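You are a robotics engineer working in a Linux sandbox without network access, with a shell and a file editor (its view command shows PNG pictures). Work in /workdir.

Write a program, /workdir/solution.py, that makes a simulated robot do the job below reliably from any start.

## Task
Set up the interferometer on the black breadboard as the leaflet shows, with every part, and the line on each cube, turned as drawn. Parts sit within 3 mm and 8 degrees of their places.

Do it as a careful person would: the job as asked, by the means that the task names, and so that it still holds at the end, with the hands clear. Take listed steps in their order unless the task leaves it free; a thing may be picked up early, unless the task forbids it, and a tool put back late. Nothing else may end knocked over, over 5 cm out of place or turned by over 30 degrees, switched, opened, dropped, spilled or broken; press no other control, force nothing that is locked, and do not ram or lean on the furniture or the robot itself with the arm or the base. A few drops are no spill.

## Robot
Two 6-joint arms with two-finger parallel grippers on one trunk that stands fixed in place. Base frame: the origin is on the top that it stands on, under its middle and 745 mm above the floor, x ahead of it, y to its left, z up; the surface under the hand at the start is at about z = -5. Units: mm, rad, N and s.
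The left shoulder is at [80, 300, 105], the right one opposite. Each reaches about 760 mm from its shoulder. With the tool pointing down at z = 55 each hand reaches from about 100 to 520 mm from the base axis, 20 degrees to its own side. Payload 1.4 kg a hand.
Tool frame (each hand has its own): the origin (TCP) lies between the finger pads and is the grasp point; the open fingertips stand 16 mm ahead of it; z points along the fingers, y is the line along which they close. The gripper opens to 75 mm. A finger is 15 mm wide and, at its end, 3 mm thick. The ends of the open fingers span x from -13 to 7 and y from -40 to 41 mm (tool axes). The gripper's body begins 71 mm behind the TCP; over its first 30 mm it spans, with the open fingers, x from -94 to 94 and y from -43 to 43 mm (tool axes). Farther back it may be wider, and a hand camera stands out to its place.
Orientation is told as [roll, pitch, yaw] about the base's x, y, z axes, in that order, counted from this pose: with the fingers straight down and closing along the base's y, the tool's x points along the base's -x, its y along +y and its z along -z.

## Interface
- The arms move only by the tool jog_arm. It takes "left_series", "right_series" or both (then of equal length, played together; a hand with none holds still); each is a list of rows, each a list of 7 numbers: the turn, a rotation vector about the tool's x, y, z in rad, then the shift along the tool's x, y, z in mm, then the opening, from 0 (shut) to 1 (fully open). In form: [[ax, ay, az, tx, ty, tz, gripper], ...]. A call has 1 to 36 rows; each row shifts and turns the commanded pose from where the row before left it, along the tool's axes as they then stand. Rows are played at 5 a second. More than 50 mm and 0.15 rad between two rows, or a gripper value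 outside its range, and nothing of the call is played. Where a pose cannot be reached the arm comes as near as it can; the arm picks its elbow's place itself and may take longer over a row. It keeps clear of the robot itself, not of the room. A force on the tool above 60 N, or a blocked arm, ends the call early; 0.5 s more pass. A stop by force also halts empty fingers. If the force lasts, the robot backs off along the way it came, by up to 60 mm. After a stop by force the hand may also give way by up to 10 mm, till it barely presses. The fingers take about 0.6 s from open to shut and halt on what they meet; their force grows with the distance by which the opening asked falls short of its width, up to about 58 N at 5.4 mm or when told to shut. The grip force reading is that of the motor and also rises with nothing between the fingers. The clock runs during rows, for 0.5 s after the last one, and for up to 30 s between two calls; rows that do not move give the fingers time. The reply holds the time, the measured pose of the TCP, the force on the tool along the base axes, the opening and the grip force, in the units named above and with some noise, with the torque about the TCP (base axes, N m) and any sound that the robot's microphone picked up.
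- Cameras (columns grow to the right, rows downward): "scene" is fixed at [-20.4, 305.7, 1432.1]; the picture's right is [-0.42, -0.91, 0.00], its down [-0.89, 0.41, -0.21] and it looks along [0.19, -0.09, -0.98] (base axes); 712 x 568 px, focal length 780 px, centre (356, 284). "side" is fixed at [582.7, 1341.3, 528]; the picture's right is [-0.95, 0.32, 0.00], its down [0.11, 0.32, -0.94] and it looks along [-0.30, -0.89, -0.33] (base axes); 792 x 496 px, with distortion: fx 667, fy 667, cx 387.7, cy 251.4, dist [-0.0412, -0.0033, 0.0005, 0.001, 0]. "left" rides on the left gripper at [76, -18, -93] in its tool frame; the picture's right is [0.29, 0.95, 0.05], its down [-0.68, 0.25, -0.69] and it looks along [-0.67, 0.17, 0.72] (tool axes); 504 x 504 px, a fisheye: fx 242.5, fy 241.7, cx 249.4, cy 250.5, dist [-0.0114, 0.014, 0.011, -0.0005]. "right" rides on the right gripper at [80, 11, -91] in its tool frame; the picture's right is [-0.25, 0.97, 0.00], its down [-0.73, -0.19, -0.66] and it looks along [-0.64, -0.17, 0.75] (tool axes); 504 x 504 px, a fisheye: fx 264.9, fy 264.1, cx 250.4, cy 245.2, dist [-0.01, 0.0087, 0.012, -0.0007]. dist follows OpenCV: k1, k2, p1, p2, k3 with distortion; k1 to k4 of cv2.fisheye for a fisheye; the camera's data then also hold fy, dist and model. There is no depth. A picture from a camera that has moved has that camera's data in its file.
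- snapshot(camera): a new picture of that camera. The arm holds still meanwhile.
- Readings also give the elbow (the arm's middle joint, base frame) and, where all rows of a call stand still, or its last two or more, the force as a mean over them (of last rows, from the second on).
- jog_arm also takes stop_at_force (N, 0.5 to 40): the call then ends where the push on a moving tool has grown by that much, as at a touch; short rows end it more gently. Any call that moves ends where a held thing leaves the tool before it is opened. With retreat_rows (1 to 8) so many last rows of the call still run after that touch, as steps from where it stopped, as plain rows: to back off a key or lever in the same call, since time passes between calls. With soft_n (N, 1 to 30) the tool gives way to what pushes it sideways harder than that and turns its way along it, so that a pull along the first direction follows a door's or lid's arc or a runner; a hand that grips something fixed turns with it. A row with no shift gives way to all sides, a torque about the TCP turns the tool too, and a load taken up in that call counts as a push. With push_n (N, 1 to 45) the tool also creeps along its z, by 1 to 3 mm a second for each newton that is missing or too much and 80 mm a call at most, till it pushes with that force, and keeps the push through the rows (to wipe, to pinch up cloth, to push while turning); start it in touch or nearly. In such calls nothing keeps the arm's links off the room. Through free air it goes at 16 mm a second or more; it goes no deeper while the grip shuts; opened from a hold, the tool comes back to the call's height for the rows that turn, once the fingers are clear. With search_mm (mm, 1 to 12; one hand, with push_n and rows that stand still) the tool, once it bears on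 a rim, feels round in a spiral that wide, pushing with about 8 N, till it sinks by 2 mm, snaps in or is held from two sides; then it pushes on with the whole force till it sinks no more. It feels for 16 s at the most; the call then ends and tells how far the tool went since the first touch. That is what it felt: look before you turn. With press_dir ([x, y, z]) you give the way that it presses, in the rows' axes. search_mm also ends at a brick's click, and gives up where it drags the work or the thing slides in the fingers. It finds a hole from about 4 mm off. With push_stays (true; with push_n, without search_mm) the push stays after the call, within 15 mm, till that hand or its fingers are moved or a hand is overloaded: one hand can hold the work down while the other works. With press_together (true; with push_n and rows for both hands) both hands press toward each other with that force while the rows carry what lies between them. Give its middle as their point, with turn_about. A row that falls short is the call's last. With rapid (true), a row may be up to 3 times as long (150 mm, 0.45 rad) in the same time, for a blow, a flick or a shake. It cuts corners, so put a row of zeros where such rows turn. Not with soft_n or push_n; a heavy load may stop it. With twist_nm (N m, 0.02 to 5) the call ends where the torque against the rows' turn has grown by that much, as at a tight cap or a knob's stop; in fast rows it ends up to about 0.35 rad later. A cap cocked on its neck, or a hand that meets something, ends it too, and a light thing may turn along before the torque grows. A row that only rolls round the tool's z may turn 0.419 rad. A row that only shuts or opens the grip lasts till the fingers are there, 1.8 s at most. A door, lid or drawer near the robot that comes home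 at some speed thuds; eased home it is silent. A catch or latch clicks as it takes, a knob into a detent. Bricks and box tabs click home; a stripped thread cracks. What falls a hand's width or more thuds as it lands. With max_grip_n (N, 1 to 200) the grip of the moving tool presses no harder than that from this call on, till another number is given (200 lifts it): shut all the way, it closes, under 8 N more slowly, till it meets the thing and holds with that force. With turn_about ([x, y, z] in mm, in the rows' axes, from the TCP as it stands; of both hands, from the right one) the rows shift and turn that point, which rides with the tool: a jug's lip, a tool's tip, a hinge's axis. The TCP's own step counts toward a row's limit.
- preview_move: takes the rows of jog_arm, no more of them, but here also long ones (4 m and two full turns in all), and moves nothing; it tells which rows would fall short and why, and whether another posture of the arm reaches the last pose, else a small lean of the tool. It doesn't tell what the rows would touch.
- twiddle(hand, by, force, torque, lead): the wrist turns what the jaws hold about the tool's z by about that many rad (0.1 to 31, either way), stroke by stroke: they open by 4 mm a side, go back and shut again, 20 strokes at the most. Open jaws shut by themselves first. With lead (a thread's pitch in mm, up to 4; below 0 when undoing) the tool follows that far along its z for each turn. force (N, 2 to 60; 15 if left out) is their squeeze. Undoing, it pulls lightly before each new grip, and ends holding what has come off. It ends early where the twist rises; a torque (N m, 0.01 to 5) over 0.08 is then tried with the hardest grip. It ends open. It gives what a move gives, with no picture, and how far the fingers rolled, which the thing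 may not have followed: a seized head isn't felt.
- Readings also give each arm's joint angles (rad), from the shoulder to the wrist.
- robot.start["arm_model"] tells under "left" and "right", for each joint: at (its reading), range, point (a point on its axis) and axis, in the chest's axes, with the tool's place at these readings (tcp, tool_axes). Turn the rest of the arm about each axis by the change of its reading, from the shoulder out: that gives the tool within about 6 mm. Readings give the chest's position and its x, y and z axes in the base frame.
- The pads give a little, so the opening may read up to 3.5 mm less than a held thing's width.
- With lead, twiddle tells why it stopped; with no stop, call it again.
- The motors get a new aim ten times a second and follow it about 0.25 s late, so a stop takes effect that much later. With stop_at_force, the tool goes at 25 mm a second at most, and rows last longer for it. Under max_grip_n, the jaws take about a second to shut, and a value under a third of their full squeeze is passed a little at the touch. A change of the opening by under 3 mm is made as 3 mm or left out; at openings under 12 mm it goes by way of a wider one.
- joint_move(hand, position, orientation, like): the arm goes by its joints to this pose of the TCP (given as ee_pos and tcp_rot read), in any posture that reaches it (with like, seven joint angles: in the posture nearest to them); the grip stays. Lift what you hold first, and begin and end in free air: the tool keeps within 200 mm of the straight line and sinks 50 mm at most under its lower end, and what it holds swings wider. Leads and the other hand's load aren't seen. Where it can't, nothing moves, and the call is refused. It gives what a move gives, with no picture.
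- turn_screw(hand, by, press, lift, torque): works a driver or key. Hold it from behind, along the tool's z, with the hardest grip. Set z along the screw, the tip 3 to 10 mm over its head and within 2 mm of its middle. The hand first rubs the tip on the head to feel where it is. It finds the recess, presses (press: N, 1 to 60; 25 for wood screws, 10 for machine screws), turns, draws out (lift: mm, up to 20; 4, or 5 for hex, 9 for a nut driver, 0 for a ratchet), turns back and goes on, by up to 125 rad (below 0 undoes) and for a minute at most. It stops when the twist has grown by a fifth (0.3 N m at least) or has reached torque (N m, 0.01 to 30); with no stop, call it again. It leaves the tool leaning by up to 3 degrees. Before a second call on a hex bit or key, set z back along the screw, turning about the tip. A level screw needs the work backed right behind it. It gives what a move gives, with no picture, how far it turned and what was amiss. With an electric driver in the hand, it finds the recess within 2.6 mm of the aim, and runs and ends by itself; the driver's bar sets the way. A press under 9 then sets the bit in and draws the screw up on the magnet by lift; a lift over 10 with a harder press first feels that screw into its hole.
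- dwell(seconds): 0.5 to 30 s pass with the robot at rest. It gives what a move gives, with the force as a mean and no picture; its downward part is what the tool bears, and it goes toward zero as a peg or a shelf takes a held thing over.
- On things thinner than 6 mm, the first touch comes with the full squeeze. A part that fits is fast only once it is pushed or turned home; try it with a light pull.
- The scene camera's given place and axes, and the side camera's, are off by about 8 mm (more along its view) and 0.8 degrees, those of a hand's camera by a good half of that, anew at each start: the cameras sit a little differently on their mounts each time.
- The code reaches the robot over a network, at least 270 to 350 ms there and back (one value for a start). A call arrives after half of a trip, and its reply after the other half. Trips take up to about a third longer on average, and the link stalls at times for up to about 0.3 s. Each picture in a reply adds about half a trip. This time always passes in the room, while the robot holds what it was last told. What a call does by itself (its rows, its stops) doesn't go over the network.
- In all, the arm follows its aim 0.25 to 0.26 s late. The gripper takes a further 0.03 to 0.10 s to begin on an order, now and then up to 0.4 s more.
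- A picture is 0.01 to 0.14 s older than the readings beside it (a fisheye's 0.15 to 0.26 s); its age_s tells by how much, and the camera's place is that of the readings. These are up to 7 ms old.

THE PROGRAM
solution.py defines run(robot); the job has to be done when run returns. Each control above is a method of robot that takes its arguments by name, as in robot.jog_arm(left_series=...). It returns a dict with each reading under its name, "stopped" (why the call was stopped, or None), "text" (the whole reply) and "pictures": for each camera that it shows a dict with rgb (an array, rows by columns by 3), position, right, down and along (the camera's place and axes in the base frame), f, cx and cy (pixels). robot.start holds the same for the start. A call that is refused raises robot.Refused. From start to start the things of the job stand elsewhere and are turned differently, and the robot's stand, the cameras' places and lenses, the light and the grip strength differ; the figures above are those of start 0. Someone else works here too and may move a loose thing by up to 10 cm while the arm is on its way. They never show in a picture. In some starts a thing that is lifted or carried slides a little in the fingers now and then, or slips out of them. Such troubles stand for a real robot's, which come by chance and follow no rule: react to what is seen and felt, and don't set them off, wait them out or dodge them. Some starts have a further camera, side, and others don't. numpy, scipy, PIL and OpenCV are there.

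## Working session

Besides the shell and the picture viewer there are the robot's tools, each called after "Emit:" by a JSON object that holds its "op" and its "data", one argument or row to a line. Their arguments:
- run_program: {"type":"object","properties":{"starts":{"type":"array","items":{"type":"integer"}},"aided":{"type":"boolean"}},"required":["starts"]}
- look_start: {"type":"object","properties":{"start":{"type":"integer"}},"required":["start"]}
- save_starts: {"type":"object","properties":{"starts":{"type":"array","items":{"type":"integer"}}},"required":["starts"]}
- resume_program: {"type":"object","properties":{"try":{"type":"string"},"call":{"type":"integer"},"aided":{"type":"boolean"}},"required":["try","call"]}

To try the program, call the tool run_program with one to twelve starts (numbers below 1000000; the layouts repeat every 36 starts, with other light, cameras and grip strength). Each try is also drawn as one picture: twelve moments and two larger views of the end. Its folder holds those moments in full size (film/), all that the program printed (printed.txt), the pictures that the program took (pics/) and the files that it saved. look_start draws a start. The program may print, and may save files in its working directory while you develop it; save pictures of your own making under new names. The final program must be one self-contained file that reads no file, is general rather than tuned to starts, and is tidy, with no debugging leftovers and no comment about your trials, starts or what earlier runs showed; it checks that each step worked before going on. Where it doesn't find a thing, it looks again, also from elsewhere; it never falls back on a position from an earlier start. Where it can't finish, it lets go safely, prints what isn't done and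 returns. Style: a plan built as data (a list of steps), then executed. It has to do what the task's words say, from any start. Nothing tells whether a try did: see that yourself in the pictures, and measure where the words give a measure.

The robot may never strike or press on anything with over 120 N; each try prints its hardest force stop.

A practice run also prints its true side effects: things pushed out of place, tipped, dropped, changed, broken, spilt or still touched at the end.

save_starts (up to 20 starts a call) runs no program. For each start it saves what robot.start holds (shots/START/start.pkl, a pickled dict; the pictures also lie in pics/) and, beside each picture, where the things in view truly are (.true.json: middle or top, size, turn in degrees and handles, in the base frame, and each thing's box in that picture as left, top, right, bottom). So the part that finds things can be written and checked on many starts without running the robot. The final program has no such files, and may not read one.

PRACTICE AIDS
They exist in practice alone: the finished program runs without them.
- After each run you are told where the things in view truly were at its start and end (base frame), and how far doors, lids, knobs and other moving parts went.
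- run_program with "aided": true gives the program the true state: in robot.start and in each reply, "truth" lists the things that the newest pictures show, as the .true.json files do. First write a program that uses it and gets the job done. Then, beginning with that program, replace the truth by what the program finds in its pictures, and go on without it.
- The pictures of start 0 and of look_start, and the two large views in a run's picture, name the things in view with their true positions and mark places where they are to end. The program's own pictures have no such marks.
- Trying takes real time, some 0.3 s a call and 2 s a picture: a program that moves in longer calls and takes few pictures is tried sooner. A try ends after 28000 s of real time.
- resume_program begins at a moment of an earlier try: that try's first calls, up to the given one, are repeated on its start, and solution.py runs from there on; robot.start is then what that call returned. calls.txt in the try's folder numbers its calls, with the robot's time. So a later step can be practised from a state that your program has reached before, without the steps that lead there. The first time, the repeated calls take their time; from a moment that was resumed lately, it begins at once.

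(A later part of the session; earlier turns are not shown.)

```bash
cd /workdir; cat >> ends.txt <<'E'
304 222 80 58 -97 214 20 60 -6 207 -41 47 172 278 -173 47 -5 190 -165 60 128 294 -49 60 -52 285 -112 46 174 270 -234 63 174 338 -180 58 -95 278 -174 85 85 207 -42 85 82 285 -112 88 175
344 246 139 58 -89 247 79 59 -179 249 17 47 1 338 -104 47 -178 249 -108 59 137 337 21 59 -43 337 -42 46 2 339 -166 62 -178 398 -103 57 -88 337 -104 85 -88 248 17 85 -89 337 -42 88 2
382 246 299 48 -88 248 242 50 2 338 71 38 3 251 184 38 90 255 65 50 137 334 190 50 -43 336 130 37 3 341 13 52 -177 396 74 48 -88 252 183 74 -90 338 71 74 -87 336 129 77 3
426 264 -36 47 -85 270 -93 48 -174 277 -151 37 5 371 -257 37 -81 288 -268 48 142 359 -139 48 -37 364 -199 36 6 377 -314 51 7 427 -251 47 -82 277 -151 72 95 371 -257 72 99 364 -199 75 -174
E
python3 judge.py; sed -n 1560,2000p solution.py
```

```text
144 scale 0.956 max xy 0.5 mm max z 0.7 mm max turn 1.5 deg [-1 -1  1  0 -1  0 -2  0  0  0  0 -2]
183 scale 1.057 max xy 1.2 mm max z 0.6 mm max turn 1.1 deg [-1  0 -1  0  0  0  1  0 -1 -1  0  0]
221 scale 0.924 max xy 0.8 mm max z 0.5 mm max turn 2.4 deg [-1  0  0  2  0  0 -1  1  0  2  1 -1]
261 scale 0.942 max xy 1.1 mm max z 0.3 mm max turn 2.9 deg [ 0 -3  1  0  0  0 -1  0  0  1  0 -1]
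304 scale 0.983 max xy 0.9 mm max z 0.7 mm max turn 1.8 deg [ 0  1 -1  2  0  0  1  1  2  2 -1  2]
344 scale 0.986 max xy 0.9 mm max z 0.5 mm max turn 0.7 deg [0 0 0 1 1 1 1 1 1 1 0 1]
382 scale 0.933 max xy 1.0 mm max z 0.5 mm max turn 2.8 deg [-1 -1  0 -3 -1 -1  0  0 -1 -3  0  0]
426 scale 0.929 max xy 0.6 mm max z 0.5 mm max turn 2.5 deg [-1  0 -1  3  1  2  0  1  2 -1  3  0]
        """Points over these cells where the mark of such a part may be, apart from those of known parts."""
        places = self.places(cells)
        places = places[np.unique(places[:, :2] // 5, axis=0, return_index=True)[1]]
        points = np.float32(places[:, None] + grid([0], [0], range(3, 100, 5))).reshape(-1, 3)
        known = [self.mark(part) for part in self.parts if part.kind.name == kind.name]
        overview = self.overviews[-1]
        fresh = cv2.GaussianBlur(self.unexplained() * (overview.bare_table == 0), (0, 0), 4)
        odds = 0.4 * sample(fresh, overview.project(points)) * ramp(points[:, 2] - self.table, 70, 30)
        blobs = find_blobs(kind.mark.paint, self.size * kind.mark.radius, self.views, points, odds, 10)
        return [point for point in blobs if all(norm(point - mark) > 15 for mark in known)]

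    def lying(self, kind, cells):
        """Parts of a kind that may have fallen over on these cells."""
        look = FALLEN_CUBE if kind.name == "cube" else kind
        turns = lying_turns(kind.shape.lying_poses, self.size, 10)
        turns = pose(at=-apply(turns, self.size * np.array(look.mark.centre)) * (1, 1, 0)) @ turns
        for place in self.lumps(look, cells):
            views = nearest_views(self.views, place, 4)
            if len(views) < 3:
                continue
            ground = np.r_[place[:2], self.table + sample(self.backdrop[0], to_cells(place), cv2.INTER_NEAREST)]
            flat = Part(kind, fit_resting(look, self.size, views, turns, ground, 12))
            free = Part(kind, fit_tumbled(kind, self.size, views, place)) if look is kind else flat
            part = free if self.merit(free) > 1.2 * self.merit(flat) else flat
            yield part
            if self.merit(part) > 3:
                return

    def presence(self, part, views):
        """How well the views bear out a part's outline; it is still there if this passes one."""
        return outline_match(part.kind.shape, self.size, part.pose, views) / (0.17 if part.fallen else 0.25)

    def unexplained(self):
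        """One where the overview is no longer as it was at first, and shows no known part."""
        overview = self.overviews[-1]
        known = np.zeros_like(overview.bare_table)
        for part in self.parts:
            for outline in self.outlines(part):
                cv2.fillConvexPoly(known, cv2.convexHull(np.int32(overview.project(outline))), 1)
        return overview.changes(self.overviews[1]) * (cv2.dilate(known, np.ones((5, 5))) == 0)

    def novelty(self, part):
        """The share of a part that lies where the overview has changed unaccountably."""
        skin = apply(part.pose, self.size * part.kind.shape.skin)
        return sample(self.unexplained(), self.overviews[-1].project(skin)).mean()

    def merit(self, part):
        """How well the views show a part that isn't known yet; it counts as found if this passes one."""
        views = self.views_of(part, 5)
        faint = part.fallen and part.kind.name == "cube"
        shape = (FALLEN_CUBE if faint else part.kind).shape
        seen = match(shape, self.size, part.pose, views)[0] * outline_match(shape, self.size, part.pose, views)
        bounds = (0.15, 0.05) if part.fallen else (0.09, 0.07)
        needed = np.interp(self.novelty(part) + 0.3 * faint, (0.55, 0.85), bounds)
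        return seen * min(1, 0.25 + len(views) / 4) / needed

    def overlap(self, part, other):
        skin = apply(inv(other.pose) @ part.pose, self.size * part.kind.shape.skin) / self.size
        return np.mean(other.kind.shape.distance(skin) < 1) > 0.45 or norm(self.middle(part) - self.middle(other)) < 15

    def admit(self, found):
        """Of these parts, add the best seen that are missing, can lie as they seem to, and overlap no other."""
        for part in sorted(found, key=self.merit, reverse=True):
            if (self.merit(part) > 1 and part.kind in self.missing()
                    and not any(self.overlap(part, other) for other in self.parts) and self.is_borne(part)):
                self.parts.append(part)

    def take_stock(self, cells):
        self.admit([entry for kind in self.missing() for entry in self.standing(kind, cells)])

    def missing(self):
        return [kind for kind in KINDS.values() if sum(part.kind is kind for part in self.parts) < kind.count]

    def spots(self, cells):
        """A few points that stand for whatever is on these cells."""
        places = self.places(cells)
        tiles = np.unique(places[:, :2] // 45, axis=0, return_inverse=True)[1].ravel()
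        return np.reshape([places[tiles == tile].mean(0) for tile in np.unique(tiles)], (-1, 3)) + 40 * EZ

    def find_parts(self):
        covered = self.work_area & (self.backdrop[1] > self.backdrop[0])
        self.survey(self.spots(covered), 2, 2.5)
        self.take_stock(ndimage.binary_dilation(covered, iterations=4))
        self.search(self.work_area)

    def is_borne(self, part):
        """Whether a part would rest on something, and neither float nor sink into it."""
        points = np.vstack(self.outlines(part)) - self.table * EZ
        sure, likely = (sample(heights, to_cells(points), cv2.INTER_NEAREST)
                        for heights in (self.backdrop[0], self.room().maps[..., 1]))
        return np.percentile(points[:, 2] - sure, 3) > -4 and np.min(points[:, 2] - likely) < 4

    def search(self, cells):
        """Look closely at whatever may be a missing part on these cells, standing or fallen."""
        kinds = self.missing() + [FALLEN_CUBE] * (KINDS["cube"] in self.missing())
        if kinds:
            self.survey(np.reshape([place for kind in kinds for place in self.lumps(kind, cells)], (-1, 3)), 3, 0.3)
            self.take_stock(cells)
        for kind in self.missing():
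            self.admit(self.lying(kind, cells))

    def confirm(self, part):
        """Measure a part again in the newest views, and forget it if it isn't there."""
        views, shape = self.views_of(part), part.kind.shape
        part.pose = fit_near(part.kind, self.size, views, part.pose, 3)
        if part.kind.name == "cube":
            part.pose = max(part.pose @ spin(EZ, [0, np.pi / 2]), key=lambda T: match(shape, self.size, T, views)[0])
        elif part.fallen:
            free = refine(shape, self.size, part.pose, views, np.repeat([0.1, 3], 3), pose(at=self.middle(part)))
            if self.merit(Part(part.kind, free)) > 1.2 * self.merit(part):
                part.pose = free
        if self.presence(part, views) < 1:
            self.parts.remove(part)

    def around(self, part, radius):
        return norm(CELLS[..., :2] - np.float32(self.middle(part)[:2]), axis=-1) < radius

    def is_laden(self, part):
        """Whether a part carries another, which hides it and vouches for it."""
        top = apply(part.pose, self.size * part.kind.shape.high[2] * EZ)
        return any(norm(other.pose[:3, 3] - top) < 12 for other in self.parts if not (other.has_post or other.fallen))

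    def look_again(self, doubted=()):
        """Measure these parts anew, and all where the overview has changed; seek those that have left their places."""
        self.park(self.room(*doubted[:1]))
        changes = self.overviews[-1].changes(self.overview())
        self.set_board(self.board, self.size)
        pixels = [self.views[0].project(CELLS + np.float32(EZ * (self.table + z))) for z in (5, 35, 70)]
        stirred, cells = (self.work_area & np.any([sample(mask, at) > 0.5 for at in pixels], 0)
                          for mask in (changes, cv2.morphologyEx(changes, cv2.MORPH_OPEN, np.ones((7, 7)))))
        doubted = [part for part in self.parts
                   if (part in doubted or stirred[self.around(part, 20)].any()) and not self.is_laden(part)]
        self.survey(np.vstack([self.spots(cells & (self.backdrop[1] > 0)), *map(self.middle, doubted)]), 2, 0.4)
        cells = ndimage.binary_dilation(cells, iterations=4)
        for part in doubted:
            self.confirm(part)
            if part not in self.parts:
                cells |= self.work_area & self.around(part, 120)
        self.search(cells)
        if self.missing():
            self.find_parts()

    def free_berths(self, part, room):
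        """Where a part may wait for another grip: in a free holder, or on an open stretch of table."""
        berths = []
        if part.has_post:
            for x, y in HOLDERS:
                T = self.board @ pose(at=self.size * np.array([x, y, HOLDER_FLOOR]))
                if all(norm((other.pose - T)[:2, 3]) > 20 for other in self.parts if other is not part):
                    berths.append(Berth(T, self.size * (HOLDER_TOP - HOLDER_FLOOR), 3))
        clear = CELL * cv2.distanceTransform(np.uint8((room.maps[..., 1] == 0) & self.work_area), cv2.DIST_L2, 3)
        roomy = clear > (self.size * part.kind.shape.radius + 15 if part.fallen else 28)
        places, clear = self.places(roomy), clear[roomy]
        reach = np.array([norm(places[:, :2] - arm.foot[:2, 3], axis=1) for arm in self.arms])
        merit = np.minimum(clear, 70) - 0.1 * np.abs(reach - 330).sum(0)
        hemmed_in = ramp(norm(places[:, :2], axis=1), 200, 100) * part.fallen
        for _ in range(30):
            best = merit.argmax()
            if merit[best] > -np.inf:
                price = 2 if part.kind.name == "cube" else 6 + 100 / clear[best]
                berths.append(Berth(pose(at=places[best]), 0, price + 10 * hemmed_in[best]))
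                merit[norm(places - places[best], axis=1) < 50] = -np.inf
        return berths


# ---------------------------------------------------------------- choosing grips and ways

# The gaps from an open finger to a standing part, to a fallen one, and to what a flat part lies on.
FINGER_GAP, TIGHT_GAP, SKIM = 8, 4.5, 0.8
# How high a part is lifted, and how high it waits over a berth's rim.
LIFT, HOVER = 42, 14
# A place to put a part: its pose there, how deep it sinks in, and the price of all that must follow.
Berth = namedtuple("Berth", "pose depth price")
# An arm with its tool's pose in a part's frame, the part's width there, the opening, and the whole way's price.
Grip = namedtuple("Grip", "arm tool width opening price")


def pinches_of(part):
    """The ways to pinch a part; one that has fallen may also be taken by its post, or else by its top and bottom."""
    shape = part.kind.shape
    if not part.fallen:
        return part.kind.pinches
    if not part.has_post:
        return part.kind.pinches + [Pinch(EZ, shape.high[2], shape.middle, 2)]
    level = np.cross(EZ, part.pose[2, :3])
    axes = [unit(level)] if norm(level) > 0.3 else [EX, EY]
    return part.kind.pinches + [Pinch(axis, 2 * POST_RADIUS, z * EZ, 9 - z / 9) for axis in axes for z in (9, 22, 36)]


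def rough_pinches(part):
    """Pinches from all sides, in which a fallen part turns as it will."""
    skin, pinches = part.kind.shape.skin, []
    pieces = [skin[skin[:, 2] > 46], skin[np.abs(skin[:, 2] - 22) < 10]] if part.has_post else [skin]
    for piece in pieces:
        for axis in spin(EZ, np.arange(0, 180, 20) * DEG)[:, :3, 0] @ part.pose[:3, :3]:
            pinches.append(Pinch(axis, 4 * (np.ptp(piece @ axis) // 4 + 2), (piece.min(0) + piece.max(0)) / 2, 0))
    return pinches


def grips_of(part, size, pinches):
    """Tool poses in a part's frame, each with the part's width there, the opening to come with, and a price."""
    shape, columns = part.kind.shape, []
    floor = apply(part.pose, size * np.vstack(shape.outlines))[:, 2].min()
    leans = range(-180, 180, 6) if part.fallen else range(-90, 91, 6)
    flip, lean, back = (grid((0, 180), leans, (2, 8, 13)) * (DEG, DEG, 1)).T
    for pinch in pinches:
        width = size * pinch.width
        opening = min(width + 2 * (TIGHT_GAP if part.fallen else FINGER_GAP), FULL_OPENING)
        across = pose(Rotation.align_vectors(pinch.axis, EY)[0].as_rotvec(), size * np.array(pinch.centre))
        tools = across @ spin(EZ, flip) @ POINT_DOWN @ spin(EY, lean) @ shift(z=-back)
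        lowest = apply(part.pose @ tools, finger_points(opening + 6))[..., 2].min(1)
        rise = np.clip(floor + SKIM - lowest, 0, 9) * (lean_of(part.pose @ tools) > 120 * DEG)
        tools = pose(at=np.outer(rise, part.pose[2, :3])) @ tools
        prices = pinch.price + np.minimum((lean + 0.2) ** 2 + 3 * np.maximum(lean, 0), 4) + (back / 8) ** 5 + rise / 2
        free = shape.distance(apply(tools, finger_points(width + 3)) / size).min(1) > 0
        columns.append((tools[free], np.full(free.sum(), width), np.full(free.sum(), opening), prices[free]))
    return [np.concatenate(column) for column in zip(*columns)]


def reach_prices(arm, room, berths, tools, openings):
    """For each berth and grip: the price of having the opened hand there and lifting it, or infinity."""
    poses, depths, _ = (np.array(column) for column in zip(*berths))
    prices = np.full((len(poses), len(tools)), np.inf)
    for opening in np.unique(openings):
        hand = hand_points(opening, arm.model.mount)
        over_table = [poses[:, 2, :3] @ apply(tools, corner).T + poses[:, 2, 3:] > room.table
                      for corner in hand[ConvexHull(hand).vertices]]
        pairs = np.argwhere(np.all(over_table, 0) & (openings == opening))
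        for i, j in (pairs[n:n + 3000].T for n in range(0, len(pairs), 3000)):
            T = poses[i] @ tools[j]
            q = arm.model.angles(T)
            spare = np.minimum(joint_room(q), joint_room(arm.model.angles(shift(z=depths[i] + HOVER) @ T)))
            fit = spare > 0.008
            if fit.any():
                prices[i[fit], j[fit]] = arm.risk(room, q[fit], hand) + 0.1 / spare[fit]
    return np.where(prices < Room.BLOCKED, prices, np.inf)


def present_berth(bench, part):
    """Where a part is now; out of a stand or a holder, its whole lift has to be straight."""
    sunk = not part.fallen and (part.kind.name in STAND_FLOORS or bench.holder_gap(part) < 10)
    return Berth(part.pose, sunk * (LIFT - HOVER), 0)


def taking_price(bench, part):
    """The price of the easiest grip on a part, within bounds."""
    tools, _, openings, prices = grips_of(part, bench.size, pinches_of(part))
    room, here = bench.room(without=part), [present_berth(bench, part)]
    return min(np.min(prices + reach_prices(arm, room, here, tools, openings), initial=60) for arm in bench.arms)


class Route:
    """The cheapest ways of a part to one of some seats: straight, or by berths where it is gripped anew.

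    A fallen part that has no such way is to be taken anyhow and laid down in the open.
    """

    def __init__(self, bench, part, seats):
        self.bench, self.part, self.seats = bench, part, seats
        self.arms, self.room = bench.arms, bench.room(without=part)
        self.use(pinches_of(part))
        self.weigh(self.seats)
        if np.min(self.taking + self.held) > np.min(self.taking + self.prices) + 5:
            self.allow_detours()
        self.anyhow = part.fallen and np.min(self.taking + self.held) > 120
        if self.anyhow:
            self.use(rough_pinches(part))
            shape, upside_down = part.kind.shape, lean_of(part.pose) >= 150 * DEG
            berths = self.lying_berths(np.array([*shape.lying_poses, *(shape.tipping_poses if upside_down else [])]), 3)
            self.seats = [berth._replace(price=0) for berth in berths if lean_of(berth.pose) < 150 * DEG]
            self.weigh(self.seats + [berth for berth in berths if lean_of(berth.pose) >= 150 * DEG])

    def use(self, pinches):
        """Price the taking of the part by each arm and grip; one that has failed before costs more."""
        self.tools, self.widths, self.openings, self.prices = grips_of(self.part, self.bench.size, pinches)
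        self.taking = self.reach([present_berth(self.bench, self.part)])[:, 0]
        for T in self.bench.failed_grips:
            gaps = nudge_of(inv(T) @ self.part.pose @ self.tools) / np.repeat([0.5, 30], 3)
            self.taking += 25 * ramp(norm(gaps, axis=1), 1, 0)

    def lying_berths(self, poses, count):
        places = [berth for berth in self.bench.free_berths(self.part, self.room) if not berth.depth][:count]
        return [Berth(berth.pose @ shift(z=1) @ turn, 0, berth.price + 4)
                for turn in lying_turns(poses, self.bench.size, 30) for berth in places]

    def allow_detours(self):
        free = self.bench.free_berths(self.part, self.room)
        berths = [berth._replace(pose=berth.pose @ turn)
                  for turn in standing_turns(self.part.kind, 30) for berth in free]
        if self.part.fallen:
            berths += self.lying_berths(self.part.kind.shape.lying_poses, 12)
        self.weigh(self.seats + berths)

    def reach(self, berths):
        return np.array([reach_prices(arm, self.room, berths, self.tools, self.openings) for arm in self.arms])

    def weigh(self, berths):
        """Price the rest of the way from each of these berths, and from each arm's hold by each grip."""
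        prices, reach = np.array([berth.price for berth in berths]), self.reach(berths)
        self.berths, self.onward = berths, np.where(prices > 0, np.inf, 0)
        for _ in range(5):
            self.held = self.prices + np.min(reach + self.onward[:, None], 1)
            self.onward = np.where(prices > 0, prices + np.min(reach + self.held[:, None], (0, 2)), 0)

    def best_grips(self):
        """The grips for the part where it is now: the cheapest first, and no two nearly alike."""
        prices, grips = self.taking + self.held, []
        while prices.min() < np.inf:
            arm, best = np.unravel_index(prices.argmin(), prices.shape)
            grips.append(Grip(self.arms[arm], self.tools[best], self.widths[best], self.openings[best], prices.min()))
            prices[arm, max(best - 8, 0):best + 9] = np.inf
        return grips

    def best_berths(self, grip, tool):
        """The berths for the part, the cheapest first, when a grip has come out with the tool at this pose."""
        reach = reach_prices(grip.arm, self.room, self.berths, np.array([grip.tool, tool]), grip.opening)
        prices = np.minimum(self.onward, 500) + reach.min(1)
        return [self.berths[i] for i in np.argsort(prices) if prices[i] < np.inf]


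# ---------------------------------------------------------------- carrying a part

GRIP_FORCE = 45
# Where a part is aimed in each try to get it in: away from the camera, and sideways.
AIMS = np.array([(-0.5, 0), (1, 0), (-1.8, 0), (-3.2, 0), (-1, 1), (-1, -1), (2.3, 0), (0.5, 1), (0.5, -1), (-4.7, 0),
                 (-3, 1.5), (-3, -1.5), (3.7, 0), (-6.3, 0), (2, 1.5), (2, -1.5), (-1, 2.5), (-1, -2.5)])


def down_of(tool):
    """The turn about the tool's y from its z to the way that things slide between its fingers."""
    return np.arctan2(-tool[2, 0], -tool[2, 2])


class Carry:
    """One part is taken by one hand and put into a berth."""

    def __init__(self, bench, route, grip):
        self.bench, self.route, self.part, self.size = bench, route, route.part, bench.size
        self.grip, self.arm, self.tool, self.width = grip, grip.arm, grip.tool, grip.width
        self.kind, self.name = self.part.kind, self.part.kind.name
        self.down = down_of(self.part.pose @ self.tool)

    @property
    def held(self):
        """The part's pose while it is in the hand."""
        return self.arm.tool @ inv(self.tool)

    def locate(self, view, reach):
        """Measure the part where it is believed to be."""
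        found = Part(self.kind, fit_near(self.kind, self.size, [view], self.part.pose, reach))
        if self.bench.presence(found, [view]) < 1:
            raise Lost(f"the {self.name} isn't where it was expected")
        self.part.pose = found.pose

    def approach(self):
        """Bring the open hand over the part; tells whether it had a way there."""
        arm, room = self.arm, self.bench.room()
        self.bench.park(room, but=arm)
        goal = arm.model.angles(self.part.pose @ self.tool)
        arm.asked_opening = self.grip.opening
        try:
            arm.travel(room, arm.raised(goal, 55), onward=[goal])
        except NoWay:
            return False
        return True

    def take(self):
        arm, part = self.arm, self.part
        self.locate(arm.look(), 6)
        goal = part.pose @ self.tool
        above = arm.lifted(goal, LIFT)
        self.bench.failed_grips.append(goal)
        arm.follow([*arm.straight(arm.tool, above, 8), *arm.straight(above, goal, 4)])
        gap = (inv(goal) @ arm.tool)[:3, 3]
        if norm(gap / (2, 0.8, 2)) > 1 and norm(gap) < 14:
            arm.trim(0.7)
            arm.come_down(np.zeros(3), goal[:3, 3], 1)
        if norm((arm.tool - goal)[:3, 3]) > 6:
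            raise Trouble(f"something is in the way of the hand at the {self.name}")
        arm.set_opening(0, max_grip_n=GRIP_FORCE)
        if self.route.anyhow:
            self.width = arm.opening
        if not max(self.width - 4.5, 1) < arm.opening < self.width + 2.5:
            raise Lost(f"the fingers didn't close on the {self.name}")
        self.bench.failed_grips.pop()
        self.tool = inv(part.pose) @ arm.tool @ shift(y=(inv(arm.tool) @ goal)[1, 3])
        arm.glide(arm.lifted(arm.tool, LIFT))
        self.check_hold(1)

    def check_grip(self):
        if self.arm.opening < max(self.width - 5, 1):
            raise Lost(f"the {self.name} has slipped out of the fingers")

    def check_hold(self, leeway):
        """Measure how the part sits in the fingers; returns the view."""
        arm = self.arm
        self.check_grip()
        view, down = arm.look(holding=True), down_of(arm.tool)
        downs = np.linspace(down, self.down, 1 + int(abs(down - self.down) / 0.3))
        T = fit_held(self.kind, self.size, view.at(arm.model.mount), inv(self.tool), downs, leeway)
        self.tool, self.down = inv(T), down
        arm.load = apply(T, self.size * np.vstack(self.kind.shape.outlines)[::3])
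        return view

    def hover(self, berth, aim):
        """Bring the part over the berth and measure it there; returns the target as the arm reckons it."""
        arm, over = self.arm, shift(z=berth.depth + HOVER) @ berth.pose
        if norm((self.held - over)[:3, 3]) > 15 or norm(turn_of(inv(self.held) @ over)) > 0.2:
            arm.travel(self.route.room, arm.model.angles(over @ self.tool), [arm.model.angles(berth.pose @ self.tool)])
        view = self.check_hold(0.1)
        away = unit((over - view.T)[:3, 3] * (1, 1, 0))
        return pose(at=aim @ np.array([away, np.cross(EZ, away)])) @ inv(self.bench.drift(view)) @ berth.pose

    def insert(self, target, rim):
        """Lower the part's foot past the rim to the target; tells whether it went all the way."""
        arm, foot, place = self.arm, inv(self.tool)[:3, 3], target[:3, 3].copy()
        arm.glide(shift(z=rim + 11) @ target @ self.tool)
        arm.come_down(foot, place + (rim + 2.5) * EZ, 0.55 if rim else 3)
        for height in np.unique(np.maximum([rim - 7, rim - 15, -3], -3))[::-1]:
            arm.glide(arm.bringing(foot, place + height * EZ), 2)
            offset = self.held[:3, 3] - place
            if offset[2] > max(height + 4.5, 0.38 * rim, rim - 12) or norm(offset[:2]) > 5:
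                return not rim
            place[:2] += offset[:2]
        return True

    def put(self, berth):
        """Try to get the part into a berth; tells whether it is in."""
        for aim in AIMS * (1, 1 if self.part.has_post else 0.6):
            target = self.hover(berth, aim)
            if self.insert(target, berth.depth):
                return True
            self.arm.relax()
            self.arm.glide(shift(z=berth.depth + HOVER - (self.held - target)[2, 3]) @ self.arm.tool)
        return False

    def deliver(self):
        """Put the part into the best berth that takes it, or else back where it was."""
        refused = []
        for _ in range(6):
            berths = [berth for berth in self.route.best_berths(self.grip, self.tool)
```

```bash
cd /workdir && sed -n 2000,2200p solution.py
```

```text
            berths = [berth for berth in self.route.best_berths(self.grip, self.tool)
                      if all(norm((berth.pose - other.pose)[:3, 3]) > 1 for other in refused)]
            for berth in berths[:1]:
                try:
                    if self.put(berth):
                        self.part.pose = berth.pose
                        return
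                except Trouble as trouble:
                    self.check_grip()
                    print(f"While carrying the {self.name}: {trouble}.")
                refused.append(berth)
            self.route.allow_detours()
        self.bench.failed_grips.append(self.part.pose @ self.grip.tool)
        self.put(present_berth(self.bench, self.part))
        raise Trouble(f"there is no place to put the {self.name}")

    def let_go(self):
        arm = self.arm
        arm.relax()
        arm.set_opening(self.grip.opening)
        arm.load = np.zeros((0, 3))
        if arm.tool[2, 3] < self.bench.table + PART_HEIGHT + 20:
            arm.rise(50)

    def complete(self):
        """With the hand over the part: take it, deliver it and see that it stays."""
        try:
            self.take()
            self.deliver()
        finally:
            self.let_go()
        view = self.arm.look()
        self.locate(view.at(self.bench.drift(view) @ view.T), 3)


# ---------------------------------------------------------------- the job

# A part's place on the board and its turn, in degrees, in the leaflet's plan; and the part that carries it.
Step = namedtuple("Step", "name x y turn base", defaults=[None])
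PLAN = [
    Step("platform", -25, -75, 0),
    Step("platform", 100, 12.5, 0),
    Step("plate holder", 37.5, 12.5, 0),
    Step("trap", 100, 75, -90),
    Step("screen", 162.5, 12.5, 0),
    Step("lens", -87.5, -75, 0),
    Step("laser", -150, -75, 0),
    Step("mirror", 100, -75, 135),
    Step("mirror", -25, 12.5, -45),
    Step("plate", 37.5, 12.5, 0, "plate holder"),
    Step("cube", 100, 12.5, 0, "platform"),
    Step("cube", -25, -75, 0, "platform"),
]
# The heights over the board of floor and rim of what takes a part.
SOCKETS = {None: (HOLDER_FLOOR, HOLDER_TOP), "platform": (61.3, 67), "plate holder": (54, 64.9)}
# How far from its seat, in mm and rad, a part may be measured.
SEATED_WITHIN, TURNED_WITHIN = 2.5, 5 * DEG
# How often a step is tried, and how often it may turn out that no hand can get at its part.
TRIES, SETBACKS = 11, 3
# What is to be done next: its aim, the parts that may serve with their urgencies, and where one is to go.
Errand = namedtuple("Errand", "aim parts seats")


class Job:
    """Works through the plan, judging each step by where the parts are measured to be."""

    def __init__(self, robot):
        self.bench = Bench(robot)
        self.tries, self.setbacks = Counter(), Counter()

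    def seat(self, step):
        """The berth that a step fills; None while the part that is to carry it is missing."""
        bench = self.bench
        T = bench.board @ upright(bench.size * np.array([step.x, step.y, 0]), step.turn * DEG)
        if step.base:
            base = self.seated(Step(step.base, step.x, step.y, 0))
            if not base:
                return None
            T = T @ spin(EZ, wrap(yaw_of(base.pose) - yaw_of(T), base.kind.period))
        floor, rim = bench.size * np.array(SOCKETS[step.base])
        return Berth(T @ shift(z=floor), rim - floor, 0)

    def seated(self, step):
        """The part that sits as this step asks, if any."""
        for part in self.bench.parts:
            if part.kind.name == step.name and self.seat(step):
                gap = inv(self.seat(step).pose) @ part.pose
                centre = self.bench.size * np.array(part.kind.mark.centre)
                turn = max(lean_of(gap), abs(wrap(yaw_of(gap), part.kind.period)))
                if norm(apply(gap, centre) - centre) < SEATED_WITHIN and turn < TURNED_WITHIN:
                    return part
        return None

    def loose(self, step):
        """The parts that could serve for a step."""
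        used = [self.seated(other) for other in PLAN if other.name == step.name]
        return [part for part in self.bench.parts if part.kind.name == step.name and part not in used]

    def with_posts(self):
        """The bench as it will be when all posts are in."""
        bench = copy.copy(self.bench)
        bench.parts = [Part(KINDS[step.name], self.seat(step).pose) for step in PLAN if not step.base]
        return bench

    def urgency(self, part):
        """From 0 to 1: how much a part is in the way of the posts, or in danger of being walled in by them."""
        harder = taking_price(self.with_posts(), part) - taking_price(self.bench, part)
        return max(ramp(self.bench.holder_gap(part), 85, 0), ramp(harder, 4, 24))

    def crowding(self, step, parts):
        """From 0 to 1: how near to a step's place a part of another kind waits."""
        gaps = [norm(self.bench.on_board(part.pose)[:2, 3] - (step.x, step.y))
                for part in parts if part.kind.name != step.name]
        return ramp(min(gaps, default=85), 85, 0)

    def waiting_places(self, part):
        """Berths on the table from which a part can well be taken when all posts are in."""
        later, free = self.with_posts(), self.bench.free_berths(part, self.bench.room(without=part))
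        berths = [Berth(berth.pose @ turn, 0, 0) for berth in free[:8] for turn in standing_turns(part.kind, 45)]
        return sorted(berths, key=lambda berth: taking_price(later, Part(part.kind, berth.pose)))[:8]

    def is_hopeless(self, aim):
        return self.tries[aim] >= TRIES or self.setbacks[aim] >= SETBACKS

    def next_errand(self):
        """The first open step, unless another is urgent; all posts come before what they carry."""
        steps = [step for step in PLAN if self.seat(step) and not self.seated(step) and not self.is_hopeless(step)]
        if not steps:
            return None
        urgency = {part: self.urgency(part) for part in {part for step in PLAN for part in self.loose(step)}}
        step = min(steps, key=lambda step: (
            bool(step.base), self.setbacks[step],
            self.crowding(step, urgency) - max(map(urgency.get, self.loose(step)), default=0)))
        for part in urgency:
            if not (step.base or part.has_post or self.tries[part]) and urgency[part] > 0.5:
                return Errand(part, {part: 0}, self.waiting_places(part))
        seat, turns = self.seat(step), spin(EZ, np.arange(0, 6.28, KINDS[step.name].period))
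        return Errand(step, {part: urgency[part] for part in self.loose(step)},
                      [seat._replace(pose=seat.pose @ turn) for turn in turns])

    def begin_carry(self, errand):
        """Bring a hand over a part for this errand, by the cheapest route that it can start on."""
        routes = [Route(self.bench, part, errand.seats) for part in errand.parts]
        choices = [(grip.price - 20 * errand.parts[route.part], route, grip)
                   for route in routes for grip in route.best_grips()]
        for _, route, grip in sorted(choices, key=lambda choice: choice[0])[:12]:
            carry = Carry(self.bench, route, grip)
            if carry.approach():
                return carry
        raise NoWay("no hand can get at the part" if routes else "a part hasn't been found")

    def attempt(self, errand):
        """Carry a part to one of the errand's seats, or to a berth on the way there."""
        self.tries[errand.aim] += 1
        carry = None
        try:
            carry = self.begin_carry(errand)
            carry.complete()
            if not carry.part.fallen:
                return
        except Trouble as trouble:
            print(f"Setback: {trouble}.")
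            self.setbacks[errand.aim] += not carry
            if isinstance(trouble, NoWay) and errand.parts and not carry and self.setbacks[errand.aim] == 1:
                return
        self.bench.look_again([carry.part] if carry else list(errand.parts))

    def work(self):
        bench = self.bench
        bench.fold_arms()
        bench.calibrate()
        try:
            bench.find_parts()
            while self.next_errand():
                while errand := self.next_errand():
                    self.attempt(errand)
                bench.look_again()
        finally:
            bench.park(bench.room())


def run(robot):
    job = Job(robot)
    try:
        job.work()
    except (Trouble, robot.Refused) as trouble:
        print(f"Giving up: {trouble}.")
    undone = [f"the {step.name} at ({step.x}, {step.y})" for step in PLAN if not job.seated(step)]
    print("Not done: " + ", ".join(undone) + "." if undone else "All parts are seated as drawn.")
```

Emit:
{"op": "run_program", "data": {
  "starts": [476,517,572,603]
}}

```text
start 476: the program ran to its end; ended at 1257 s after 628 calls; force stops 0; side effects: none; picture: runs/037_start476/film.png
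truly, at the start (base frame, mm): diode laser middle [423.0, -372.0, 36.0], turned -69.0 degrees; expander lens middle [440.0, 8.0, 37.0], turned -179.0 degrees; cube platform middle [257.0, 389.0, 25.0], turned -140.0 degrees; cube platform middle [402.0, 119.0, 25.0], turned 117.0 degrees; steering mirror middle [262.0, -292.0, 37.0], turned 160.0 degrees; steering mirror middle [286.0, -237.0, 37.0], turned 9.0 degrees; phase plate holder middle [491.0, 351.0, 24.0], turned -167.0 degrees; fringe screen middle [334.0, 272.0, 44.0], turned -40.0 degrees; beam trap middle [428.0, 243.0, 35.0], turned 75.0 degrees; beam splitter cube middle [407.0, -256.0, 7.0], turned 136.0 degrees; beam splitter cube middle [25.0, -103.0, 7.0], turned -53.0 degrees; phase plate middle [360.0, -315.0, 21.0], turned 92.0 degrees; phase plate stand middle [360.0, -315.0, 2.0], turned -88.0 degrees; post stand middle [334.0, 272.0, 8.0], turned -86.0 degrees; post stand middle [404.0, -184.0, 8.0], turned -82.0 degrees; objective cell middle [454.0, -485.0, 3.0], turned -84.0 degrees
truly, at the end (base frame, mm): diode laser middle [221.0, 178.0, 52.0], turned -92.0 degrees; expander lens middle [222.0, 118.0, 53.0], turned -180.0 degrees; cube platform middle [223.0, 57.0, 41.0], turned 180.0 degrees; cube platform middle [311.0, -62.0, 41.0], turned -179.0 degrees; steering mirror middle [224.0, -66.0, 53.0], turned 137.0 degrees; steering mirror middle [310.0, 61.0, 53.0], turned -44.0 degrees; phase plate holder middle [310.0, -2.0, 40.0], turned -179.0 degrees; fringe screen middle [313.0, -124.0, 56.0], turned 2.0 degrees; beam trap middle [371.0, -61.0, 52.0], turned -90.0 degrees; beam splitter cube middle [224.0, 57.0, 79.0], turned 90.0 degrees; beam splitter cube middle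 [311.0, -63.0, 79.0], turned 92.0 degrees; phase plate middle [309.0, -2.0, 82.0], turned -180.0 degrees; cage rod middle [274.0, -574.0, 62.0], turned -74.0 degrees; lamp puck middle [209.0, -476.0, 10.0], turned -48.0 degrees; cage rod middle [316.0, -562.0, 62.0], turned -74.0 degrees; cage rod middle [359.0, -549.0, 62.0], turned -74.0 degrees
All parts are seated as drawn.

start 517: the program ran to its end; ended at 1303 s after 629 calls; force stops 0; side effects: none; picture: runs/037_start517/film.png
truly, at the start (base frame, mm): diode laser middle [450.0, -168.0, 33.0], turned -81.0 degrees; expander lens middle [122.0, -49.0, 34.0], turned 170.0 degrees; cube platform middle [390.0, 279.0, 23.0], turned 99.0 degrees; cube platform middle [405.0, 487.0, 23.0], turned 29.0 degrees; steering mirror middle [429.0, 153.0, 34.0], turned 88.0 degrees; steering mirror middle [171.0, -140.0, 34.0], turned 120.0 degrees; phase plate holder middle [140.0, 460.0, 22.0], turned -175.0 degrees; fringe screen middle [351.0, 420.0, 41.0], turned -79.0 degrees; beam trap middle [411.0, 342.0, 33.0], turned -109.0 degrees; beam splitter cube middle [288.0, -128.0, 5.0], turned -127.0 degrees; beam splitter cube middle [350.0, -253.0, 5.0], turned 42.0 degrees; phase plate middle [372.0, -187.0, 19.0], turned 84.0 degrees; cage rod middle [379.0, -371.0, 59.0], turned -76.0 degrees; objective cell middle [406.0, -298.0, 3.0], turned -38.0 degrees; cage rod middle [338.0, -381.0, 59.0], turned -76.0 degrees; cage rod middle [297.0, -393.0, 59.0], turned -76.0 degrees
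truly, at the end (base frame, mm): diode laser middle [222.0, 339.0, 48.0], turned -92.0 degrees; expander lens middle [221.0, 282.0, 50.0], turned -2.0 degrees; cube platform middle [300.0, 107.0, 38.0], turned 179.0 degrees; cube platform middle [221.0, 224.0, 38.0], turned -2.0 degrees; steering mirror middle [217.0, 107.0, 50.0], turned 136.0 degrees; steering mirror middle [304.0, 225.0, 50.0], turned -46.0 degrees; phase plate holder middle [301.0, 165.0, 37.0], turned 179.0 degrees; fringe screen middle [299.0, 49.0, 52.0], turned 179.0 degrees; beam trap middle [356.0, 106.0, 48.0], turned -91.0 degrees; beam splitter cube middle [300.0, 107.0, 74.0], turned -90.0 degrees; beam splitter cube middle [221.0, 224.0, 74.0], turned 88.0 degrees; phase plate middle [301.0, 164.0, 77.0], turned 179.0 degrees; cage base middle [200.0, -542.0, 5.0], turned -89.0 degrees; cage plate middle [201.0, -722.0, -1.0], turned -42.0 degrees; cage rod middle [254.0, -402.0, 59.0], turned -76.0 degrees
Setback: the cube isn't where it was expected.
All parts are seated as drawn.

start 572: the program ran to its end; ended at 4589 s after 2455 calls; force stops 0; side effects: none; picture: runs/037_start572/film.png
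truly, at the start (base frame, mm): diode laser middle [474.0, 201.0, 32.0], turned -33.0 degrees; expander lens middle [131.0, 384.0, 34.0], turned 81.0 degrees; cube platform middle [399.0, -201.0, 22.0], turned 129.0 degrees; cube platform middle [335.0, -40.0, 22.0], turned 37.0 degrees; steering mirror middle [281.0, -158.0, 34.0], turned -159.0 degrees; steering mirror middle [134.0, -24.0, 34.0], turned -169.0 degrees; phase plate holder middle [528.0, 298.0, 21.0], turned -113.0 degrees; fringe screen middle [406.0, 389.0, 41.0], turned 81.0 degrees; beam trap middle [475.0, 255.0, 32.0], turned -83.0 degrees; beam splitter cube middle [474.0, -148.0, 4.0], turned 103.0 degrees; beam splitter cube middle [482.0, 42.0, 4.0], turned 9.0 degrees; phase plate middle [666.0, 460.0, 19.0], turned -12.0 degrees; objective cell middle [418.0, -307.0, 1.0], turned -146.0 degrees; target cell middle [329.0, -296.0, 1.0], turned -117.0 degrees; cage rod middle [367.0, -415.0, 65.0], turned -93.0 degrees; cage rod middle [415.0, -418.0, 65.0], turned -93.0 degrees
truly, at the end (base frame, mm): diode laser middle [290.0, 305.0, 48.0], turned -96.0 degrees; expander lens middle [284.0, 247.0, 50.0], turned -6.0 degrees; cube platform middle [349.0, 60.0, 38.0], turned -95.0 degrees; cube platform middle [278.0, 187.0, 38.0], turned 83.0 degrees; steering mirror middle [363.0, 180.0, 50.0], turned -51.0 degrees; steering mirror middle [264.0, 67.0, 50.0], turned 130.0 degrees; phase plate holder middle [355.0, 119.0, 37.0], turned 175.0 degrees; fringe screen middle [343.0, 0.0, 53.0], turned -6.0 degrees; beam trap middle [408.0, 54.0, 48.0], turned -96.0 degrees; beam splitter cube middle [350.0, 60.0, 75.0], turned 85.0 degrees; beam splitter cube middle [278.0, 187.0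, 75.0], turned -96.0 degrees; phase plate middle [110.0, -84.0, 14.0], turned -90.0 degrees; cage plate middle [187.0, -722.0, -2.0], turned -92.0 degrees; cage rod middle [270.0, -409.0, 65.0], turned -93.0 degrees; cage base middle [290.0, -581.0, 5.0], turned -75.0 degrees; cage rod middle [318.0, -412.0, 65.0], turned -93.0 degrees
Setback: the cube isn't where it was expected.
Setback: the left arm was stopped: stopped in row 9 (left hand): the held thing left the tool; the commanded pose is now the measured one.
Not done: the plate at (37.5, 12.5).

start 603: the program ran to its end; ended at 1364 s after 663 calls; force stops 0; side effects: none; picture: runs/037_start603/film.png
truly, at the start (base frame, mm): diode laser middle [338.0, 196.0, 34.0], turned -83.0 degrees; expander lens middle [432.0, 481.0, 35.0], turned 76.0 degrees; cube platform middle [42.0, 691.0, 23.0], turned -3.0 degrees; cube platform middle [280.0, 309.0, 23.0], turned 140.0 degrees; steering mirror middle [471.0, 556.0, 35.0], turned -68.0 degrees; steering mirror middle [383.0, 100.0, 35.0], turned 11.0 degrees; phase plate holder middle [70.0, 640.0, 22.0], turned 163.0 degrees; fringe screen middle [365.0, 737.0, 42.0], turned -54.0 degrees; beam trap middle [318.0, 882.0, 34.0], turned 151.0 degrees; beam splitter cube middle [146.0, 209.0, 5.0], turned 54.0 degrees; beam splitter cube middle [220.0, 98.0, 5.0], turned -92.0 degrees; phase plate middle [421.0, 349.0, 20.0], turned -74.0 degrees; post stand middle [382.0, 273.0, 7.0], turned -91.0 degrees; phase plate stand middle [421.0, 349.0, 1.0], turned 106.0 degrees; head plate middle [434.0, -366.0, 2.0], turned -77.0 degrees; cage plate middle [324.0, -336.0, -1.0], turned -107.0 degrees
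truly, at the end (base frame, mm): diode laser middle [221.0, 667.0, 50.0], turned -91.0 degrees; expander lens middle [220.0, 608.0, 51.0], turned -1.0 degrees; cube platform middle [301.0, 429.0, 39.0], turned -91.0 degrees; cube platform middle [219.0, 549.0, 39.0], turned 180.0 degrees; steering mirror middle [305.0, 550.0, 51.0], turned -46.0 degrees; steering mirror middle [216.0, 428.0, 51.0], turned 136.0 degrees; phase plate holder middle [302.0, 488.0, 38.0], turned 179.0 degrees; fringe screen middle [300.0, 370.0, 54.0], turned -1.0 degrees; beam trap middle [360.0, 428.0, 49.0], turned -92.0 degrees; beam splitter cube middle [220.0, 549.0, 76.0], turned -90.0 degrees; beam splitter cube middle [301.0, 428.0, 76.0], turned -91.0 degrees; phase plate middle [302.0, 488.0, 79.0], turned 179.0 degrees; cage plate middle [171.0, -377.0, -1.0], turned -68.0 degrees
Setback: the left arm can't go straight there.
Setback: the screen has slipped out of the fingers.
Setback: the left arm was stopped: out of reach.
All parts are seated as drawn.
```

```bash
cd /workdir; cat >> ends.txt <<'E'
476 221 178 52 -92 222 118 53 -180 223 57 41 180 311 -62 41 -179 224 -66 53 137 310 61 53 -44 310 -2 40 -179 313 -124 56 2 371 -61 52 -90 224 57 79 90 311 -63 79 92 309 -2 82 -180
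517 222 339 48 -92 221 282 50 -2 300 107 38 179 221 224 38 -2 217 107 50 136 304 225 50 -46 301 165 37 179 299 49 52 179 356 106 48 -91 300 107 74 -90 221 224 74 88 301 164 77 179
603 221 667 50 -91 220 608 51 -1 301 429 39 -91 219 549 39 180 305 550 51 -46 216 428 51 136 302 488 38 179 300 370 54 -1 360 428 49 -92 220 549 76 -90 301 428 76 -91 302 488 79 179
E
python3 judge.py | tail -3; ls runs/037_start572/pics | wc -l; grep -n -i "left the tool" runs/037_start572/calls.txt | cut -c1-300; head -5 runs/037_start572/calls.txt | cut -c1-300; ls runs/037_start572/film
```

```text
476 scale 0.973 max xy 0.8 mm max z 0.6 mm max turn 3.2 deg [-3 -1 -1  0  1  0  0  1 -1 -1  1 -1]
517 scale 0.927 max xy 0.9 mm max z 0.6 mm max turn 1.9 deg [-1 -1  0 -1  2  0  0  0  0  1 -1  0]
603 scale 0.952 max xy 0.8 mm max z 0.5 mm max turn 1.8 deg [ 0  0  0  1  0  2  0  0 -1  1  0  0]
838
1 5.3 s jog_arm
2 10.8 s jog_arm
3 11.1 s snapshot
4 13.3 s preview_move
5 19.9 s jog_arm
00_0s.png
01_102s.png
02_216s.png
03_561s.png
04_857s.png
05_1297s.png
06_1774s.png
07_2552s.png
08_2980s.png
09_3664s.png
10_4116s.png
11_4589s.png
```

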